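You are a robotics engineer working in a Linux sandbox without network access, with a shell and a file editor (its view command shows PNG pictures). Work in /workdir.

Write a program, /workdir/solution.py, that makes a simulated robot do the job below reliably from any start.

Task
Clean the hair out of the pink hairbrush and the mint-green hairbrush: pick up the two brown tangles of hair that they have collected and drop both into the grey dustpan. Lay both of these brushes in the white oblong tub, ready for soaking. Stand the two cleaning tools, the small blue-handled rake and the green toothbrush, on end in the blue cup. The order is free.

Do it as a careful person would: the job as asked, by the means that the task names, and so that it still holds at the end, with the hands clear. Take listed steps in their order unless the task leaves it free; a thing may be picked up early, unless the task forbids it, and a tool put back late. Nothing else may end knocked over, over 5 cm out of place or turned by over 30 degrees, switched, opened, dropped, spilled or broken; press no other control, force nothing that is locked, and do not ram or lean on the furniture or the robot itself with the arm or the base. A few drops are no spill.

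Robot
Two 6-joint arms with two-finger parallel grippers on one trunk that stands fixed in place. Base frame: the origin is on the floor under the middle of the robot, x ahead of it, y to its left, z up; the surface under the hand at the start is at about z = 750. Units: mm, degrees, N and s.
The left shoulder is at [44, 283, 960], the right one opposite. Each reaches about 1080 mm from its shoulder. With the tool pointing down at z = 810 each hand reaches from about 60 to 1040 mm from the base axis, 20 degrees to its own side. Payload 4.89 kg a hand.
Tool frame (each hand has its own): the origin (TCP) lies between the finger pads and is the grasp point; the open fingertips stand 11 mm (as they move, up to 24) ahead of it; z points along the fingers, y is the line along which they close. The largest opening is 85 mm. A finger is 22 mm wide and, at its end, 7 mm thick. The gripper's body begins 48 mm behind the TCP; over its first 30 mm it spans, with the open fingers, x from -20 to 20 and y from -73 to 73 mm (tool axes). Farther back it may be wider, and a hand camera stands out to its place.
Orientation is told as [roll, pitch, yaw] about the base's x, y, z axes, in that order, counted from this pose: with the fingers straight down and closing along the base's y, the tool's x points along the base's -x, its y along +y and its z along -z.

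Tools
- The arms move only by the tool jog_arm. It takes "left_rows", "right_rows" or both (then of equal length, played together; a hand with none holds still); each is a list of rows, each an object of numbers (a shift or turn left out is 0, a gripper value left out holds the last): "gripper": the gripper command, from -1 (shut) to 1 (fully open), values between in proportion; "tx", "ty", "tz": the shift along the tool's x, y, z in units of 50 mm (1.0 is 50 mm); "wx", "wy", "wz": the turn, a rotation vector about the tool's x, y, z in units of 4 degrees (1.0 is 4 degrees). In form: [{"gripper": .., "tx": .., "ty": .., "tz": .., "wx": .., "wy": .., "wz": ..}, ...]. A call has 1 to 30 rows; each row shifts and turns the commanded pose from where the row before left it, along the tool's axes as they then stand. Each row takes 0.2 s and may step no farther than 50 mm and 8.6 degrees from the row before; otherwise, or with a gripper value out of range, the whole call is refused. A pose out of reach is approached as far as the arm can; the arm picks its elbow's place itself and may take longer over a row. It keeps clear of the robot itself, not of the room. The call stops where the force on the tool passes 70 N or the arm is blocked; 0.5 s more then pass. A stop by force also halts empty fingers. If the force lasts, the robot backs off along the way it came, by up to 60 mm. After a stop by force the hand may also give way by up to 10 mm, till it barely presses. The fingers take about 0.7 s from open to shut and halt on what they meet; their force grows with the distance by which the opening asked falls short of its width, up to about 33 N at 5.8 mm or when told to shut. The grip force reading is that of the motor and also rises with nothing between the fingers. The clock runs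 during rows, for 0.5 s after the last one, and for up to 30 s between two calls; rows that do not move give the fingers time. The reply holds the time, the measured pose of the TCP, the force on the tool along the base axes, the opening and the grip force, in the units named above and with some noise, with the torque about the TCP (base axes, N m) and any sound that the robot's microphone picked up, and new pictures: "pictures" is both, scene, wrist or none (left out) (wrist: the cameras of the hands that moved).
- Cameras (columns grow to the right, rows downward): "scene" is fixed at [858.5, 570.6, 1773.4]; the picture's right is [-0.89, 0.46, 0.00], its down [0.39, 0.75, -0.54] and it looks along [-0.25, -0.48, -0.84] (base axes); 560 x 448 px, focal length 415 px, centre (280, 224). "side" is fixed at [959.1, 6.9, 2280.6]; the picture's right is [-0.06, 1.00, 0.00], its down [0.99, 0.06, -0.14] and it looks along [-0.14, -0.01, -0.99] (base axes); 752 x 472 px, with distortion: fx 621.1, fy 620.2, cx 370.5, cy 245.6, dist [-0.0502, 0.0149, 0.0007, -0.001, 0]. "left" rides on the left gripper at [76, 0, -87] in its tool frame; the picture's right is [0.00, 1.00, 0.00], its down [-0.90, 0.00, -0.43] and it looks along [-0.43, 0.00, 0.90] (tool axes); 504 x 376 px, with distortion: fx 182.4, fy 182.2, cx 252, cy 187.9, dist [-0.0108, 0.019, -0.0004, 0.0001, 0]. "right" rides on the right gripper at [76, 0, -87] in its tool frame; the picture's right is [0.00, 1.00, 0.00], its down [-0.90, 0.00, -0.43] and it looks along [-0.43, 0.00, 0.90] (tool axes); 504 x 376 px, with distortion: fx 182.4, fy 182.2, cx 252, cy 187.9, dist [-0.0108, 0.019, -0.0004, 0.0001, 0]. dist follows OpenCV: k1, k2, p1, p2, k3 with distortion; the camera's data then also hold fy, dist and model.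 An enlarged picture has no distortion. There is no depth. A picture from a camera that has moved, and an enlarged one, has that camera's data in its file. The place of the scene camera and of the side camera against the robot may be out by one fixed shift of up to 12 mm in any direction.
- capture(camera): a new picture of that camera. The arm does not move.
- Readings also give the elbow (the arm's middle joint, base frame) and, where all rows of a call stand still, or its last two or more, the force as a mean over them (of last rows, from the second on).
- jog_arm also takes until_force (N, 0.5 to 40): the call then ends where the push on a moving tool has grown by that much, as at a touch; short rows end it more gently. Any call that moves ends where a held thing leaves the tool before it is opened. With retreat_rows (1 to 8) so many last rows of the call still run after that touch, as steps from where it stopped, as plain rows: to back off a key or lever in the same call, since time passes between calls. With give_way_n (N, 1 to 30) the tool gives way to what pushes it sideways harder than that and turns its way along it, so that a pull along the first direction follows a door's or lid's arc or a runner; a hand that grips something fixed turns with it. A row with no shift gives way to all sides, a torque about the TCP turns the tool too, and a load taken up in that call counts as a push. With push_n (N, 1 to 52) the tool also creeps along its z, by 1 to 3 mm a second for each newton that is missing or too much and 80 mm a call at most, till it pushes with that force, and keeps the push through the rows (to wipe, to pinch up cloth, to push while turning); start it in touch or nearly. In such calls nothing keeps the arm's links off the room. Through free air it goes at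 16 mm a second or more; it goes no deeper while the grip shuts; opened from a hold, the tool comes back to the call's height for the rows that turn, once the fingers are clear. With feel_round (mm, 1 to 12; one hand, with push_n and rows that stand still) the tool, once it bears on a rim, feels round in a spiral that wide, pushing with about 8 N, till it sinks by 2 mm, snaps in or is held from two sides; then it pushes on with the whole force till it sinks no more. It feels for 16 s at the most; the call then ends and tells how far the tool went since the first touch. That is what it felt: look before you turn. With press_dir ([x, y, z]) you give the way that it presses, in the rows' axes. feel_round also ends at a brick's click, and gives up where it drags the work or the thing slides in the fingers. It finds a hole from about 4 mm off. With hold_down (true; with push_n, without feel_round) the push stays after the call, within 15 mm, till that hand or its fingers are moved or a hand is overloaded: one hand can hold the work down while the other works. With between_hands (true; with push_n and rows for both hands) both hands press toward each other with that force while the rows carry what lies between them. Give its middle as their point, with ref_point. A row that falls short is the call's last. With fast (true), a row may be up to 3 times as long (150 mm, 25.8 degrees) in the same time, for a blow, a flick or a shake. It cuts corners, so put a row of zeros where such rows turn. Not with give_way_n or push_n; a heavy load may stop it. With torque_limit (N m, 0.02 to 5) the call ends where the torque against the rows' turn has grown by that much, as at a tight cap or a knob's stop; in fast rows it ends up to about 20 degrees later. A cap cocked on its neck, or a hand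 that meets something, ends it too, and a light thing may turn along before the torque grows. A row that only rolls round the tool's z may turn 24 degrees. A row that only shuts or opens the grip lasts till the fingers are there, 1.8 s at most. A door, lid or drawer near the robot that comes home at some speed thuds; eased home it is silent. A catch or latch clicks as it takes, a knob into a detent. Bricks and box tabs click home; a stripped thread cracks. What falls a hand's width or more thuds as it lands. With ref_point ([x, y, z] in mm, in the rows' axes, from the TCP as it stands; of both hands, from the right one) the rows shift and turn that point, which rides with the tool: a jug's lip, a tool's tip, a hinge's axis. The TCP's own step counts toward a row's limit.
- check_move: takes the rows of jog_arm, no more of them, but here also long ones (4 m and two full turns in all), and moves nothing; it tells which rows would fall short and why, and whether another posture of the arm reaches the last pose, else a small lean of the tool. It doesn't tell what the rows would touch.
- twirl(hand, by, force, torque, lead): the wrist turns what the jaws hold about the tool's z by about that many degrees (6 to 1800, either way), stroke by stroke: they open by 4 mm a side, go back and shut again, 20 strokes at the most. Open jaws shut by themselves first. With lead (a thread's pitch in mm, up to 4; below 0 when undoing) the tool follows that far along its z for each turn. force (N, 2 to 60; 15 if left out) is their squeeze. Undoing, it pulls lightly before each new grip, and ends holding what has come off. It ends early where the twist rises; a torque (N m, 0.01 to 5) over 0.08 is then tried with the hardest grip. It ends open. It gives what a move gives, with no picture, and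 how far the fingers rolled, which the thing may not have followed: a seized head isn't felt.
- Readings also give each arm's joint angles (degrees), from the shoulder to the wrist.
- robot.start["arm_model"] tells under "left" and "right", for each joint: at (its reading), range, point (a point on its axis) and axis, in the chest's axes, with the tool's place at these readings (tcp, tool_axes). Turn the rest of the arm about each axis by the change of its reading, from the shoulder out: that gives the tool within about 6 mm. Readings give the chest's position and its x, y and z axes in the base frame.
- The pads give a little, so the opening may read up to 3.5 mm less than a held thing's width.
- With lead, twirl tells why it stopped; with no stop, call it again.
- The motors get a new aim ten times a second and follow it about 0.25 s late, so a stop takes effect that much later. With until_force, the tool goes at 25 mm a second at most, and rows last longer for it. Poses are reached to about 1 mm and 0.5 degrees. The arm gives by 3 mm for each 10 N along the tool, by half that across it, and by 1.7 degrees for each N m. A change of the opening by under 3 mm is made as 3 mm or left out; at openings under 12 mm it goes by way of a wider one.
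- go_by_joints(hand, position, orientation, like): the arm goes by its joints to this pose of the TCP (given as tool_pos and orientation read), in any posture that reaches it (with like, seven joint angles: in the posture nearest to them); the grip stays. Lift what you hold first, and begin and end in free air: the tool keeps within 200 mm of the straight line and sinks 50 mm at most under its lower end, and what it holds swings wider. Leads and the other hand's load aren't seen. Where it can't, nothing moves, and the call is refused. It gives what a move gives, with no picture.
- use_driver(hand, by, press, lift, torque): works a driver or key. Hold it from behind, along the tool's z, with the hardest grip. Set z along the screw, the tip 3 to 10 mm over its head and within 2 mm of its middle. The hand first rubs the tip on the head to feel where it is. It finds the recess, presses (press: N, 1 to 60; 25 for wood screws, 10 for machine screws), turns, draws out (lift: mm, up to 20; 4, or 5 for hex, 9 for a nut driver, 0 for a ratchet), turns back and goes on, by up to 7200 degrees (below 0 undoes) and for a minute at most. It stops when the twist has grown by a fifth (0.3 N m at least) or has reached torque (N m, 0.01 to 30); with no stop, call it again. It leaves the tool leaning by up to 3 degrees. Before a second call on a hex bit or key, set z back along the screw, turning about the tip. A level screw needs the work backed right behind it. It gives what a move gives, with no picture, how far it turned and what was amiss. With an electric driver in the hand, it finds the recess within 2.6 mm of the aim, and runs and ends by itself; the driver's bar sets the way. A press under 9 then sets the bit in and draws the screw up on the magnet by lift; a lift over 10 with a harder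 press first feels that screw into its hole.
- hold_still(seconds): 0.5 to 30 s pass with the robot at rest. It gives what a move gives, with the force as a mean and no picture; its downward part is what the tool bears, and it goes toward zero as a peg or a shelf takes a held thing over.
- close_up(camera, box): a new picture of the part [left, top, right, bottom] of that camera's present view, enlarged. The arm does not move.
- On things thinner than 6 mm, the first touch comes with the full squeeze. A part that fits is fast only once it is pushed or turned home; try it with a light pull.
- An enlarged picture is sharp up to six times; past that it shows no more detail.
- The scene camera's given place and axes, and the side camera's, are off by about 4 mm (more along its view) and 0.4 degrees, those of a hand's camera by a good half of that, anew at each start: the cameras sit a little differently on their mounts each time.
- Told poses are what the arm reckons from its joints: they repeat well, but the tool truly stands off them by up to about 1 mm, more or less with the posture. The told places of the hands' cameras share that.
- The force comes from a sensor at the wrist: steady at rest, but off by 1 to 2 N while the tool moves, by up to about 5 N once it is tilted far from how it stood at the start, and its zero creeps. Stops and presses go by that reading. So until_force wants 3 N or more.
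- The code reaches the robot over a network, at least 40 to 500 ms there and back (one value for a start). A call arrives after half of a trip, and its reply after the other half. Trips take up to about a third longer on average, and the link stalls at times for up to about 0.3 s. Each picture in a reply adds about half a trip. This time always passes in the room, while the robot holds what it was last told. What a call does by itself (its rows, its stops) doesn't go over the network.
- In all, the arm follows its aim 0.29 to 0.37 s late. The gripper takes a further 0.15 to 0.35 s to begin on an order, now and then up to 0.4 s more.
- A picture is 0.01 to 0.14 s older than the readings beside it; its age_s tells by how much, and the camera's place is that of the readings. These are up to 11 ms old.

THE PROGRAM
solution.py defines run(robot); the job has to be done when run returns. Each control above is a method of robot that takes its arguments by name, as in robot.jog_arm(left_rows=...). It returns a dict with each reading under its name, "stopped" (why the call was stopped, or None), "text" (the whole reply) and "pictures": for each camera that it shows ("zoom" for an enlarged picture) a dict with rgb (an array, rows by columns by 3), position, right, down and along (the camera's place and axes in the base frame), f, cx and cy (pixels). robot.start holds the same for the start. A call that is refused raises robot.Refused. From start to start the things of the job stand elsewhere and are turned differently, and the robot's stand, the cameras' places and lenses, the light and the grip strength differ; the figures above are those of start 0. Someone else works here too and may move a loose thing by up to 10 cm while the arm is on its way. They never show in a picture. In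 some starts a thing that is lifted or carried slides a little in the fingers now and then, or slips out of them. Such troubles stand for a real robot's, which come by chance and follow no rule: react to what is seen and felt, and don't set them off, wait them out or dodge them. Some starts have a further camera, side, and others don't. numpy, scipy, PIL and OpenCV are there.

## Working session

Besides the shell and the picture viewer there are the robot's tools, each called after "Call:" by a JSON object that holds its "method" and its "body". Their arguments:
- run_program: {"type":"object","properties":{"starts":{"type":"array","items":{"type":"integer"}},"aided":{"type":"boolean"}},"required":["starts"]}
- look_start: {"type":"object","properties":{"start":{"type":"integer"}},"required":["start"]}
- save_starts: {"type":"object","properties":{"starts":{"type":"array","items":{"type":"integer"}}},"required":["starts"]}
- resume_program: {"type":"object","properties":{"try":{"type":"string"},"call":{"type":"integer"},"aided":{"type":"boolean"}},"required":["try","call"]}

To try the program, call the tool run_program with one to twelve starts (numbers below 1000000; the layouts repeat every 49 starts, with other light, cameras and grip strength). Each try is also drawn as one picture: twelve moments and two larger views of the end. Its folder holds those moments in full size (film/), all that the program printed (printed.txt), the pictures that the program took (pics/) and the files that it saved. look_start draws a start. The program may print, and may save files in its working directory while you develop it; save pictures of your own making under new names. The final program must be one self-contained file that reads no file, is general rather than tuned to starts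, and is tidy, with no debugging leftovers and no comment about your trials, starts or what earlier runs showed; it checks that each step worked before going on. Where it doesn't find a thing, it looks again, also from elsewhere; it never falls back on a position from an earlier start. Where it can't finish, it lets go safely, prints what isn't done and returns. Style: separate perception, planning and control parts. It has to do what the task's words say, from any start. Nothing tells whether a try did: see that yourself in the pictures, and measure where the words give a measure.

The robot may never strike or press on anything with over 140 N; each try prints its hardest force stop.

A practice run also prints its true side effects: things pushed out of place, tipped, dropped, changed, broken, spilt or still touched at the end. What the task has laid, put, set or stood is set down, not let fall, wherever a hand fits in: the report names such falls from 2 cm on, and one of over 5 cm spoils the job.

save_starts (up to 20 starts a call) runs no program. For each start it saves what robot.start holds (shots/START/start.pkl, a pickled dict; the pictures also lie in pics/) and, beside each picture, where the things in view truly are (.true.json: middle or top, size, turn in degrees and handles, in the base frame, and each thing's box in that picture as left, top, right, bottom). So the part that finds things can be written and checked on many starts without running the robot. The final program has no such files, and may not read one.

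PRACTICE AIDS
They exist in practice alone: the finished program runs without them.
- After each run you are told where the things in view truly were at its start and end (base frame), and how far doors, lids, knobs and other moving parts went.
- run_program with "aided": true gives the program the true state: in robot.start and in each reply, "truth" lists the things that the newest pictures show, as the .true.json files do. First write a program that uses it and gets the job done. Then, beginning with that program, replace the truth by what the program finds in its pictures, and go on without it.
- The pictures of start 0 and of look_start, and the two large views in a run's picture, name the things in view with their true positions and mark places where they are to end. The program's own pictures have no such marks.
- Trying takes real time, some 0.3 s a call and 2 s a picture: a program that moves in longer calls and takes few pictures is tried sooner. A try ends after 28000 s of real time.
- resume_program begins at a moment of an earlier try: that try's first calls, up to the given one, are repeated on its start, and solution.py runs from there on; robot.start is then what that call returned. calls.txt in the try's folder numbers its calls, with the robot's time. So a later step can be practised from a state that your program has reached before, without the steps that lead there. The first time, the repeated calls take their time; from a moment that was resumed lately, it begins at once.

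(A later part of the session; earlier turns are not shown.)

```bash
cd /workdir && cat src/b_perception.py
```

```text
# =============================================================================
# Perception
# =============================================================================

class View:
    """One picture, as per-pixel evidence of colours and edges, with its camera's geometry."""

    def __init__(self, picture, tool=None, opening=None):
        self.position = np.array(picture["position"], float)
        self.axes = np.array([picture["right"], picture["down"], picture["along"]], float)
        self.focal = np.array([picture["f"], picture.get("fy", picture["f"])], float)
        self.centre = np.array([picture["cx"], picture["cy"]], float) - 0.5
        self.distortion = np.array(picture.get("dist", np.zeros(5)), float)
        rgb = np.asarray(picture["rgb"], np.float32)
        self.rays = self._rays(*rgb.shape[:2])
        seen = self._clear_of_fingers(rgb.shape[:2], tool, opening)
        evidence = {**self._colours(rgb, seen > 0), **self._edges(rgb), "seen": seen}
        self.maps = {name: (value * seen).astype(np.float32) for name, value in evidence.items()}

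    def _rays(self, rows, columns):
        pixels = np.dstack(np.meshgrid(np.arange(columns), np.arange(rows)))
        bent = (pixels - self.centre) / self.focal
        radii = np.linspace(1e-6, 2.0, 400)
        scales = self._swell(radii ** 2)
        straight = bent / np.interp(np.linalg.norm(bent, axis=2), radii * scales, scales)[..., None]
        return (straight @ self.axes[:2] + self.axes[2]).astype(np.float32)

    def _swell(self, square):
        k1, k2, _, _, k3 = self.distortion
        return 1 + square * (k1 + square * (k2 + square * k3))

    def _clear_of_fingers(self, shape, tool, opening):
        seen = np.ones(shape, np.float32)
        if tool is not None:
            spheres = gripper_spheres(opening)
            shell = unit(lattice(*[(-1, 0, 1)] * 3))
            for centre, radius in zip(carry(tool, spheres[:, :3]), spheres[:, 3]):
                cv2.fillConvexPoly(seen, self._silhouette(centre + shell * (radius + 2.5)), 0)
        return seen

    @staticmethod
    def _colours(rgb, seen):
        """Soft colour classes from red and blue against green, with the colour cast taken out."""
        smooth = cv2.GaussianBlur(rgb, (0, 0), 1.0)
        lit = smooth[seen & (smooth[..., 1] >= np.percentile(smooth[..., 1][seen], 35))] + 1
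        level = np.log(smooth / np.median(lit / lit[:, 1:2], axis=0) + 4)
        red, blue = level[..., 0] - level[..., 1], level[..., 2] - level[..., 1]
        brightness = smooth[..., 1] / np.median(lit[:, 1])
        pale = ramp(brightness, 0.25, 0.45)
        return {
            "pink": ramp(red, 0.05, 0.12) * ramp(blue, 0.08, 0.03) * ramp(blue, -0.20, -0.12) * pale,
            "mint": ramp(red, -0.025, -0.06) * ramp(red, -0.22, -0.15) * ramp(np.abs(blue), 0.11, 0.06) * pale,
            "green": ramp(np.maximum(red, blue), -0.08, -0.28),
            "steel": ramp(red, -0.10, -0.32) * ramp(blue, 0.02, 0.08) * ramp(red + blue, 0.0, -0.06),
            "navy": ramp(blue, 0.12, 0.35) * ramp(red, 0.08, 0.02) * ramp(red + blue, -0.06, 0.02),
            "brown": (ramp(red - blue, 0.14, 0.30) * ramp(blue + 0.55 * red, 0.0, -0.05)
                      * ramp(blue + 2.5 * red, -0.05, 0.03)),
            "white": ramp(np.maximum(np.abs(red), np.abs(blue)), 0.18, 0.12) * ramp(brightness, 0.2, 0.3),
            "light": ramp(level[..., 1] - cv2.blur(level[..., 1], (81, 81)), -0.3, 0.1),
        }

    def _edges(self, rgb):
        """Edge strength times the cosine and sine of twice the edge normal's heading."""
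        grey = np.log(cv2.GaussianBlur(rgb.mean(axis=2), (0, 0), 0.7) + 25)
        down, right = np.gradient(grey)
        strength = right ** 2 + down ** 2
        strength /= strength + 0.022 ** 2
        plane = np.cross(self.rays, right[..., None] * self.axes[1] - down[..., None] * self.axes[0])
        heading = 2 * np.arctan2(plane[..., 1], plane[..., 0])
        maps = {"cos": strength * np.cos(heading), "sin": strength * np.sin(heading), "rough": strength}
        return {name: cv2.GaussianBlur(value, (0, 0), 1.0) for name, value in maps.items()}

    def without(self, name, pose):
        """This view less the part that a rod at this pose hides."""
        clear = np.ones(self.rays.shape[:2], np.float32)
        for x0, x1, y0, y1, top in BOXES[name]:
            corners = carry(pose, lattice((x0 - 3, x1 + 3), (y0 - 2, y1 + 2), (0, top)))
            cv2.fillConvexPoly(clear, self._silhouette(corners), 0)
        view = copy.copy(self)
        view.maps = {evidence: value * clear for evidence, value in self.maps.items()}
        return view

    def _silhouette(self, points):
        return cv2.convexHull(self.project(points).clip(-5000, 5000).astype(np.int32))

    def project(self, points):
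        local = (points - self.position) @ self.axes.T
        straight = (local[..., :2] / np.maximum(local[..., 2:], 1.0)).clip(-3, 3)
        bent = straight * self._swell(np.sum(straight ** 2, axis=-1, keepdims=True))
        return (bent * self.focal + self.centre).astype(np.float32)

    def sample(self, name, pixels):
        return cv2.remap(self.maps[name], pixels, None, cv2.INTER_LINEAR)

    def miss(self, rays, point):
        """By how much rays from the camera pass a point."""
        return np.linalg.norm(np.cross(unit(rays), point - self.position), axis=-1)

    def on_level(self, rays, z):
        """Where rays from the camera meet the level plane at this height."""
        return self.position + rays * (z - self.position[2]) / np.minimum(rays[..., 2:], -1e-3)


Cue = namedtuple("Cue", "evidence points weight tangents", defaults=[None])
Fit = namedtuple("Fit", "pose score")


def trace(corners, spacing):
    """Evenly spaced points along a line of (x, y, z) corners, with its direction at each."""
    corners = np.array(corners, float)
    length = np.r_[0, np.cumsum(np.linalg.norm(np.diff(corners, axis=0), axis=1))]
    stations = np.linspace(0, length[-1], max(2, int(length[-1] / spacing)) + 1)
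    ends = np.column_stack([np.interp(stations, length, column) for column in corners.T])
    return (ends[1:] + ends[:-1]) / 2, unit(np.diff(ends, axis=0))


def outline(profile, z):
    """The closed outline of a part that is given as (x, half width) pairs."""
    side = [(x, half, z) for x, half in profile]
    return side + [(x, -half, z) for x, half in reversed(profile)] + side[:1]


def ring(radius, z):
    angles = np.linspace(2 * np.pi, 0, 25)
    return np.column_stack([radius * np.cos(angles), radius * np.sin(angles), np.full(25, z)])


def edge(corners, weight, spacing=8):
    points, tangents = trace(corners, spacing)
    return [Cue("edge", points, weight, tangents)]


def edge_pair(corners, weight, spacing=8):
    return edge(corners, weight, spacing) + edge(np.multiply(corners, (1, -1, 1)), weight, spacing)


def patch(colour, corners, weight, spacing=6):
    """The colour is to be found just inside the outline, and not outside it."""
    points, tangents = trace(corners, spacing)
    outward = np.resize([1.5, 4.0], len(points))[:, None] * np.cross(UP, tangents)
    return [Cue(colour, points - outward, weight), Cue(colour, points + outward, -weight)]


def band(colour, first, last, z):
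    """Along a rod's top, the colour begins and ends at these places."""
    depths = np.array([0.5, 1.5, 3, 5, 7])
    return [Cue(colour, lattice(np.r_[first + side * depths, last - side * depths], (-1, 1), [z]), 0.6 * side)
            for side in (1, -1)]


def brush_cues(colour):
    handle = outline([(-112, 5), (-108, 12), (-100, 16), (-85, 17.5), (-68, 17), (-50, 15), (-30, 12)], 7)
    neck = [(-30, 12, 7), (-10, 10.5, 7), (1, 10.5, 7), (8, 12, 7), (21, 17, 7)]
    head = range(48, 105, 8)
    return (patch(colour, handle, 0.4, 7) + edge(handle, 0.25, 10) + edge_pair(neck, 0.05)
            + [Cue(colour, lattice((-36, -33, 3, 6, 14), (-4, 4), [12]), 0.25),
               Cue(colour, lattice((-29, -26, -15, -4, -1), (-4, 4), [12]), -0.25),
               Cue(colour, lattice(head, (-10, 0, 10), [13]), 0.15),
               Cue(colour, np.vstack([lattice(head, (-29, 29), [13]), lattice([118], range(-9, 10, 3), [9])]), -0.15),
               Cue("rough", lattice(range(35, 110, 18), (-14, 14), [18]), 0.1)])


def toothbrush_cues():
    handle = outline([(0, 5.5), (20, 7), (45, 7.5), (71, 7)], 6)
    neck = [(0, 5.5, 4), (-52, 3.3, 3), (-64, 6.5, 3), (-92, 6.5, 3)]
    butt = [(70, 7, 5), (90, 6, 4), (95, 0, 4), (90, -6, 4), (70, -7, 5)]
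    return patch("green", handle, 0.7, 3) + edge_pair(neck, 0.15) + edge(butt, 0.1)


def rake_cues():
    tines = [edge([(22, 7 * side, 8), (52, 15 * side, 9)], 0.04) for side in (-1, -0.5, 0, 0.5, 1)]
    return sum(tines, patch("steel", outline([(-61, 9), (19, 9)], 7), 1.0, 3))


def tub_cues():
    rim = [(-133, 54), (-131, 63), (-122, 72), (-113, 74), (113, 74), (122, 72), (131, 63), (133, 54)]
    return edge(outline(rim, TUB_HEIGHT), 1.4, 10)


def dustpan_cues():
    wall = [(-38, 120, 52), (40, 120, 42), (165, 120, 6)]
    grip = [(-160, 11, 54), (-45, 10, 48)]
    return (edge([(128, -118, 3), (128, 118, 3)], 0.3, 14) + edge([(172, -118, 0), (172, 118, 0)], 0.2, 14)
            + edge([(-40, -118, 52), (-40, 118, 52)], 0.25, 14)
            + edge_pair(wall, 0.12, 14) + edge_pair(grip, 0.12, 14)
            + [Cue("edge", lattice([-32], range(-100, 101, 20), [50]), 0.2, np.tile([0.0, 1.0, 0.0], (11, 1))),
               Cue("light", lattice([115], range(-90, 91, 30), [3]), 0.2),
               Cue("light", lattice([150], range(-90, 91, 30), [3]), -0.2)])


def cup_cues():
    return (edge(ring(36, CUP_HEIGHT), 0.2)
            + [Cue("navy", ring(radius, z)[1:], weight)
               for radius, z, weight in ((35.5, CUP_HEIGHT, 0.35), (32, CUP_HEIGHT, 0.2), (31, 50, 0.15), (26.5, 2, 0.3))])


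MODELS = {PINK: brush_cues("pink"), MINT: brush_cues("mint"), TOOTHBRUSH: toothbrush_cues(), RAKE: rake_cues(),
          TUB: tub_cues(), DUSTPAN: dustpan_cues(), CUP: cup_cues()}
BANDS = {PINK: band("pink", -110, -30, 12), MINT: band("mint", -110, -31, 12),
         TOOTHBRUSH: band("green", -0.5, 69.5, 8), RAKE: band("steel", -59.5, 17.5, 12)}
HEADINGS = {TUB: np.arange(0, 180, 3), DUSTPAN: np.arange(0, 360, 3), CUP: [0]}
WORK_AREA = (np.array([150.0, -600.0]), np.array([1250.0, 620.0]))


def match(views, cues, poses, least_seen=0.7):
    """How well the cues fit the pictures at each of the poses; about 1 for a clear fit."""
    found, seen = np.zeros(len(poses)), np.zeros(len(poses))
    for cue in cues:
        points = carry(poses, cue.points)
        value = looks = 0
        for view in views:
            pixels = view.project(points)
            looks = looks + view.sample("seen", pixels)
            if cue.evidence == "edge":
                normals = np.cross(points - view.position, cue.tangents @ np.swapaxes(poses[:, :3, :3], 1, 2))
                heading = 2 * np.arctan2(normals[..., 1], normals[..., 0])
                value = value + np.cos(heading) * view.sample("cos", pixels) + np.sin(heading) * view.sample("sin", pixels)
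            else:
                value = value + view.sample(cue.evidence, pixels)
        found += cue.weight * np.mean(value / np.maximum(looks, 1), axis=1)
        seen += abs(cue.weight) * np.mean(np.minimum(looks, 1), axis=1)
    return found / np.maximum(seen / sum(abs(cue.weight) for cue in cues), least_seen)


def mosaic(views, name, low, high, z, step):
    """One kind of evidence on a level grid, averaged over the views; indexed by x, then y."""
    xs, ys = np.meshgrid(np.arange(low[0], high[0], step), np.arange(low[1], high[1], step), indexing="ij")
    points = np.dstack([xs, ys, np.full(xs.shape, z)])
    value = looks = 0
    for view in views:
        pixels = view.project(points)
        value, looks = value + view.sample(name, pixels), looks + view.sample("seen", pixels)
    return value / np.maximum(looks, 1)


def sweep(views, name, low, high, rests, count=4, step=4.0, border=55):
    """The most promising poses of a thing, resting in one of the given ways, in a rectangle of the table."""
    layers = {}

    def layer(evidence, z):
        key = evidence, 8 * round(z / 8)
        if key not in layers:
            grid = mosaic(views, evidence, low - border * step, high + border * step, TABLE + key[1], step)
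            layers[key] = cv2.GaussianBlur(grid, (0, 0), 0.7)
        return layers[key]

    size = np.array(layer("seen", 0).shape) - 2 * border
    peaks = []
    for yaw, rest in itertools.product(HEADINGS.get(name, range(0, 360, 5)), rests):
        total = np.zeros(size, np.float32)
        for cue in MODELS[name]:
            points = carry(turn("z", yaw) @ rest, cue.points)
            weights = {cue.evidence: np.ones(len(points))}
            if cue.evidence == "edge":
                heading = 2 * (np.arctan2(cue.tangents[:, 1], cue.tangents[:, 0]) + np.radians(yaw + 90))
                weights = {"cos": np.cos(heading), "sin": np.sin(heading)}
            cells = np.round(points[:, :2] / step).astype(int) + border
            for evidence, shares in weights.items():
                for (i, j), z, share in zip(cells, points[:, 2], shares * cue.weight / len(points)):
                    cv2.scaleAdd(layer(evidence, z)[i:i + size[0], j:j + size[1]], share, total, total)
        cell = np.unravel_index(np.argmax(total), total.shape)
        peaks.append((total[cell], flat(*(low + step * np.array(cell)), yaw) @ rest))
    chosen = []
    for _, pose in sorted(peaks, key=lambda peak: -peak[0]):
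        if all(gap(pose, other) > 25 or twist(pose, other) > 25 for other in chosen):
            chosen.append(pose)
    return chosen[:count]


def climb(score, steps, rounds=10):
    """The small change, with its score, that a pattern search from zero finds best."""
    pattern = lattice(*[(0, -1, 1, -2, 2) if len(steps) <= 3 else (0, -2, 2)] * len(steps)) * steps
    best = np.zeros(len(steps))
    for _ in range(rounds):
        scores = score(best + pattern)
        best = best + pattern[np.argmax(scores)]
        pattern = pattern * 0.8
    return best, scores.max()


def nudged(pose, x, y, yaw, rise=0.0, pitch=0.0):
    """A pose shifted along the base's axes, turned about the vertical and tipped lengthwise."""
    origin = pose[:3, 3]
    return flat(origin[0] + x, origin[1] + y, yaw, origin[2] + rise) @ shift(-origin) @ pose @ turn("y", pitch)


def settle(views, name, pose, least_seen, steps=(1.5, 1.5, 1.2)):
    """The pose near this one that fits best, and its score."""
    change, score = climb(lambda changes: match(views, MODELS[name], nudged(pose, *changes.T), least_seen), steps)
    return Fit(nudged(pose, *change), score)


def best_of(fits):
    return max(fits, key=lambda fit: fit.score)


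def locate(views, name, near=None, radius=140.0):
    """The best fit of a thing that rests level, anywhere or near the pose that it is thought to have."""
    if near is None:
        return best_of(settle(views, name, pose, 0.7) for pose in sweep(views, name, *WORK_AREA, [np.eye(4)]))
    poses = sweep(views, name, near[:2, 3] - radius, near[:2, 3] + radius, [np.eye(4)], count=7)
    unmoved, *others = (settle(views, name, pose, 0.45) for pose in [near] + poses)
    return best_of(others) if best_of(others).score > unmoved.score + 0.08 else unmoved


def locate_propped(views, name, point, radius=200.0):
    """The best fit, in views from several sides, of a rod that may lean on or lie across another thing."""
    pitches = np.arange(-64, 65, 8)
    rests = list(moved(turn("y", pitches), ROD[name].half_length * np.abs(np.sin(np.radians(pitches)))[:, None] * UP))
    rests += [shift(0, 0, height) @ turn("y", pitch) for height in (20, 38, 56, 74, 98) for pitch in (-8, 0, 8)]
    poses = sweep(views, name, point[:2] - radius, point[:2] + radius, rests, count=6)
    fit = best_of(settle(views, name, pose, 0.7, (2, 2, 1.5, 3, 2)) for pose in poses)
    return settle(views, name, fit.pose, 0.7, (1, 1, 1, 2, 1.5))


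def locate_counter(views):
    """The best fit of the counter's frame: first of its long edges, then of its right ends."""
    across = range(-300, 501, 40)
    cues = [Cue("light", lattice([15, 25], across, [0]), 0.5), Cue("light", lattice([-25, -35], across, [0]), -0.5)]
    for x, weight in ((0, 0.4), (COUNTER_BACK, 0.3), (COUNTER_FRONT, 0.2)):
        cues += edge([(x, -300, 0), (x, 500, 0)], weight, 25)
    poses = flat(*lattice(range(350, 950, 2), [0], range(-10, 11)).T)
    scores = match(views, cues, poses)
    ends = (edge([(COUNTER_FRONT, 0, 0), (0, 0, 0)], 1, 15)
            + edge([(20, COUNTER_RIGHT, 0), (COUNTER_BACK - 30, COUNTER_RIGHT, 0)], 1, 15)
            + [Cue("light", lattice(range(40, 300, 30), [COUNTER_RIGHT + 12 * side], [0]), side) for side in (1, -1)])
    poses = poses[np.argmax(scores)] @ flat(*lattice([0], range(-600, -100, 2), [0], [0]).T)
    return Fit(poses[np.argmax(match(views, ends, poses))], scores.max())


def camera_error(picture, tool):
    """By how much, in tool axes, a hand's camera misplaces things, judged by its own open finger pads."""
    cues = (edge_pair([(11, 43, 5.5), (11, 43, -27), (11, 49, -27), (11, 49, 5.5)], 0.25, 3)
            + edge_pair([(11, 49, 7.5), (11, 43, 7.5)], 0.08, 2)
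            + edge_pair([(11, 43, 8.5), (-11, 43, 8.5), (-11, 43, -27)], 0.17, 3))
    view = View(picture)

    def score(errors):
        return match([view], cues, tool @ flat(*errors.T[:2], np.zeros(len(errors)), errors[:, 2]))

    coarse = lattice(*[np.arange(-7.5, 8, 1.5)] * 3)
    start = coarse[np.argmax(score(coarse))]
    change, best = climb(lambda changes: score(start + changes), (0.4, 0.4, 0.4))
    return start + change if best > 0.5 else np.zeros(3)


def slid_pose(view, name, tool, held):
    """The pose in the tool frame of a rod that has plainly slid or swung from where it was held, else None."""
    pivot = shift(0, 0, fingertip(20) - ROD[name].height)

    def slid(changes):
        along, swing, aside = changes.T
        return pivot @ turn("y", swing) @ inverse(pivot) @ held @ flat(along, aside, 0 * along, 0)

    def score(changes):
        doubt = np.abs(changes) @ (0.01, 0.003, 0.01)
        return match([view], MODELS[name] + BANDS[name], tool @ slid(changes), least_seen=1.0) - doubt

    coarse = lattice(range(-50, 51, 2), range(-60, 61, 3), [0])
    start = coarse[np.argmax(score(coarse))]
    change, best = climb(lambda changes: score(start + changes), (0.7, 1.0, 0.3))
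    _, unmoved = climb(score, (0.2, 0.25, 0.3))
    return slid(start + change) if best > max(unmoved + 0.1, 0.9) else None


def hair_rays(view):
    """The mean ray of each brown patch in a picture that has a tangle's size."""
    brown = view.maps["brown"]
    depth = (view.position[2] - TABLE - 20) / np.maximum(-view.rays[..., 2], 1e-3)
    area = brown * depth ** 2 / np.prod(view.focal) / np.linalg.norm(view.rays, axis=2)
    spread = 3.0 * view.focal[0] / (view.position[2] - TABLE)
    density = cv2.GaussianBlur(brown, (0, 0), spread)
    count, labels = cv2.connectedComponents((density > 0.25).astype(np.uint8))
    patches = (labels == label for label in range(1, count))
    return [np.average(view.rays[inside], axis=0, weights=area[inside])
            for inside in patches if 90 < area[inside].sum() < 2600 and density[inside].max() > 0.7]


def hair_at(view, point, radius):
    """Whether hair is seen that near to a point."""
    return view.maps["brown"][view.miss(view.rays, point) < radius].sum() > 4


def standing_pose(views, name, cup):
    """The pose of a tool that leans in the cup, by where it shows in the cup's mouth; None where it doesn't."""
    rim, rod = spot(cup, 0, 0, CUP_HEIGHT), ROD[name]
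    poses = (cup @ turn("z", np.arange(0, 360, 10)) @ shift(-17, 0, CUP_FLOOR) @ turn("y", 116)
             @ shift(-rod.half_length, 0, -rod.height))
    colours, least_area, stretch = {RAKE: (["steel"], 100, range(-60, 19, 4)),
                                    TOOTHBRUSH: (["green", "white"], 40, range(-94, 70, 4))}[name]
    handle = carry(poses, lattice(stretch, [0], [rod.height]))

    def in_mouth(view, rays):
        return np.linalg.norm(view.on_level(rays, rim[2]) - rim, axis=-1) < (36 if name == RAKE else 29)

    agreement = []
    for view in views:
        colour = sum(view.maps[each] for each in colours) * in_mouth(view, view.rays)
        colour[colour < 0.5] = 0
        if colour.sum() * ((rim - view.position) @ view.axes[2]) ** 2 / np.prod(view.focal) > least_area:
            rays = handle - view.position
            expected = unit(np.sum(rays * in_mouth(view, rays)[..., None], axis=1))
            agreement.append(expected @ unit(np.tensordot(colour, view.rays, 2)))
    return poses[np.argmax(sum(agreement))] if agreement else None


Tangle = namedtuple("Tangle", "point support")
Perch = namedtuple("Perch", "height back front half_width")
PERCHES = {MINT: Perch(44, 5, 120, 32), PINK: Perch(30, 15, 120, 26),
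           TUB: Perch(10, -125, 125, 65), DUSTPAN: Perch(10, -40, 172, 120)}


class Scene:
    """Where everything is believed to be."""

    LEAST_SCORE = {PINK: 0.45, MINT: 0.45, RAKE: 0.45, TOOTHBRUSH: 0.5, TUB: 0.6, DUSTPAN: 0.62, CUP: 0.7}

    def __init__(self):
        self.counter = None
        self.poses = {}
        self.standing = {}
        self.tangles = []

    def survey(self, views):
        """Find everything anew in pictures that cover the counter."""
        counter, score = locate_counter(views)
        if score > 0.4 or self.counter is None:
            self.counter = counter
        self.poses, self.tangles = {}, []
        for name in VESSELS + RODS:
            self.find(views, name)
        self.find_tangles(views)

    def find(self, views, name, near=None):
        """Update one thing from pictures; tell whether it was seen."""
        pose, score = locate(views, name, near)
        as_expected = near is not None and gap(pose, near) < 12
        return self._accept(views, name, Fit(pose, score + 0.12 * as_expected))

    def find_anyhow(self, views, name, point):
        """Update one thing, however it lies, from views of a place from several sides."""
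        fit = locate(views, name, flat(*point[:2]), radius=200)
        if name in RODS:
            propped = locate_propped(views, name, point)
            raised = carry(propped.pose, rod_ends(name))[:, 2].max() > TABLE + 10
            if raised and propped.score > fit.score + 0.05:
                fit = propped
        return self._accept(views, name, fit)

    def _accept(self, views, name, fit):
        if fit.score < self.LEAST_SCORE[name] or name in TOOLS and self._is_in_cup(views, name, fit.pose):
            return False
        self.place(name, fit.pose)
        return True

    def place(self, name, pose):
        """Believe a thing to have this pose; the tangles on it go along."""
        motion = pose @ inverse(self.poses.get(name, pose))
        self.tangles = [Tangle(spot(motion, point) if support == name else point, support)
                        for point, support in self.tangles]
        self.poses[name] = pose
        self.standing.pop(name, None)

    def _is_in_cup(self, views, name, pose):
        """Whether a tool that seems to have this pose ends in the cup, or is only seen by way of its mouth."""
        if CUP not in self.poses:
            return False
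        rim = spot(self.poses[CUP], 0, 0, CUP_HEIGHT)
        ends = carry(pose, rod_ends(name))
        if np.any((np.linalg.norm(ends[:, :2] - rim[:2], axis=1) < 27) & (ends[:, 2] < rim[2] - 20)):
            return True
        view = max(views, key=lambda each: match([each], MODELS[name], pose[None])[0])
        handle = spot(pose, MODELS[name][0].points.mean(axis=0))
        return handle[2] < TABLE + 20 and view.miss(handle - view.position, rim) < 40

    def find_standing(self, views):
        """Update which tools stand in the cup, from views into it."""
        poses = {name: standing_pose(views, name, self.poses[CUP]) for name in TOOLS if name not in self.poses}
        self.standing = {name: pose for name, pose in poses.items() if pose is not None}

    def is_seen(self, view, name, pose, strictness):
        """Whether a thing fits this pose in a view that may show only a part of it."""
        return match([view], MODELS[name], pose[None], least_seen=0.3)[0] > strictness * self.LEAST_SCORE[name]

    def is_unmoved(self, view, name):
        pose, _ = locate([view], name, self.poses[name])
        return gap(pose, self.poses[name]) < (8 if name in RODS else 12) and self.is_seen(view, name, pose, 0.8)

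    def find_tangles(self, views, near=None, radius=160.0):
        """Update the tangles, all of them or those round a point; return the ones seen."""
        def in_range(tangle):
            return near is None or np.linalg.norm(tangle.point[:2] - near[:2]) < radius

        found = [tangle for tangle in self._tangles_in(views) if in_range(tangle)]
        others = [tangle for tangle in self.tangles if not in_range(tangle)]
        self.tangles = sorted(others + found, key=lambda each: (each.support is None, abs(each.point[1])))[:TANGLES]
        return found

    def follow_tangle(self, view, tangle):
        """Replace a loose tangle by the one that is seen nearest to it, and return that; or None."""
        def distance(other):
            return np.linalg.norm(other.point - tangle.point)

        seen = [each for each in self._tangles_in([view]) if not self.within(DUSTPAN, [each.point])]
        nearest = min((each for each in seen if distance(each) < 160), key=distance, default=None)
        if nearest:
            self.tangles = [nearest if each is tangle else each for each in self.tangles]
        return nearest

    def _tangles_in(self, views):
        sightings = [(view, unit(ray)) for view in views for ray in hair_rays(view)]
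        found = []
        for view, ray in sorted(sightings, key=lambda sighting: sighting[1][2]):
            tangle = self._tangle_on(view, ray, [sighting for sighting in sightings if sighting[0] is not view])
            if self.on_counter(tangle.point, -20) and all(view.miss(ray, other.point) > 35 for other in found):
                found.append(tangle)
        return found

    def _tangle_on(self, view, ray, other_sightings):
        """The tangle seen along a ray: where other sightings or beliefs put it, else on the highest thing met."""
        def doubt(tangle):
            misses = [other.miss(other_ray, tangle.point) for other, other_ray in other_sightings]
            return min([12] + (misses or [np.linalg.norm(known.point - tangle.point) for known in self.tangles]))

        def is_over(name, point):
            x, y, _ = spot(inverse(self.poses[name]), point)
            return PERCHES[name].back < x < PERCHES[name].front and abs(y) < PERCHES[name].half_width

        known = [name for name in PERCHES if name in self.poses]
        candidates = [Tangle(view.on_level(ray, self.poses[name][2, 3] + PERCHES[name].height), name) for name in known]
        candidates = [tangle for tangle in candidates if is_over(tangle.support, tangle.point)]
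        on_table = view.on_level(ray, TABLE + 6)
        if not candidates or not any(is_over(name, on_table) for name in known):
            candidates.append(Tangle(on_table, None))
        return min(candidates, key=doubt)

    def on_counter(self, points, margin):
        x, y, _ = np.moveaxis((points - self.counter[:3, 3]) @ self.counter[:3, :3], -1, 0)
        from_right = np.maximum(y, np.minimum(x, y - COUNTER_RIGHT))
        return np.min([x - COUNTER_FRONT, COUNTER_BACK - x, from_right, COUNTER_LEFT - y], axis=0) > margin

    def within(self, vessel, points):
        """Whether all the points lie over the floor of the tub or of the dustpan."""
        if vessel not in self.poses:
            return False
        middle, half = {TUB: ((0, 0), (132, 73)), DUSTPAN: ((42, 0), (84, 122))}[vessel]
        return bool(np.all(np.abs(carry(inverse(self.poses[vessel]), points)[:, :2] - middle) < half))

    def loose_tangles(self):
        return [tangle for tangle in self.tangles if not self.within(DUSTPAN, [tangle.point])]

    def hair_on(self, name):
        return next((tangle for tangle in self.tangles if tangle.support == name), None)

    def is_home(self, name):
        if name in TOOLS:
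            return name in self.standing
        return name in self.poses and self.within(TUB, carry(self.poses[name], [(-108, 0, 0), (108, 0, 0)]))
```

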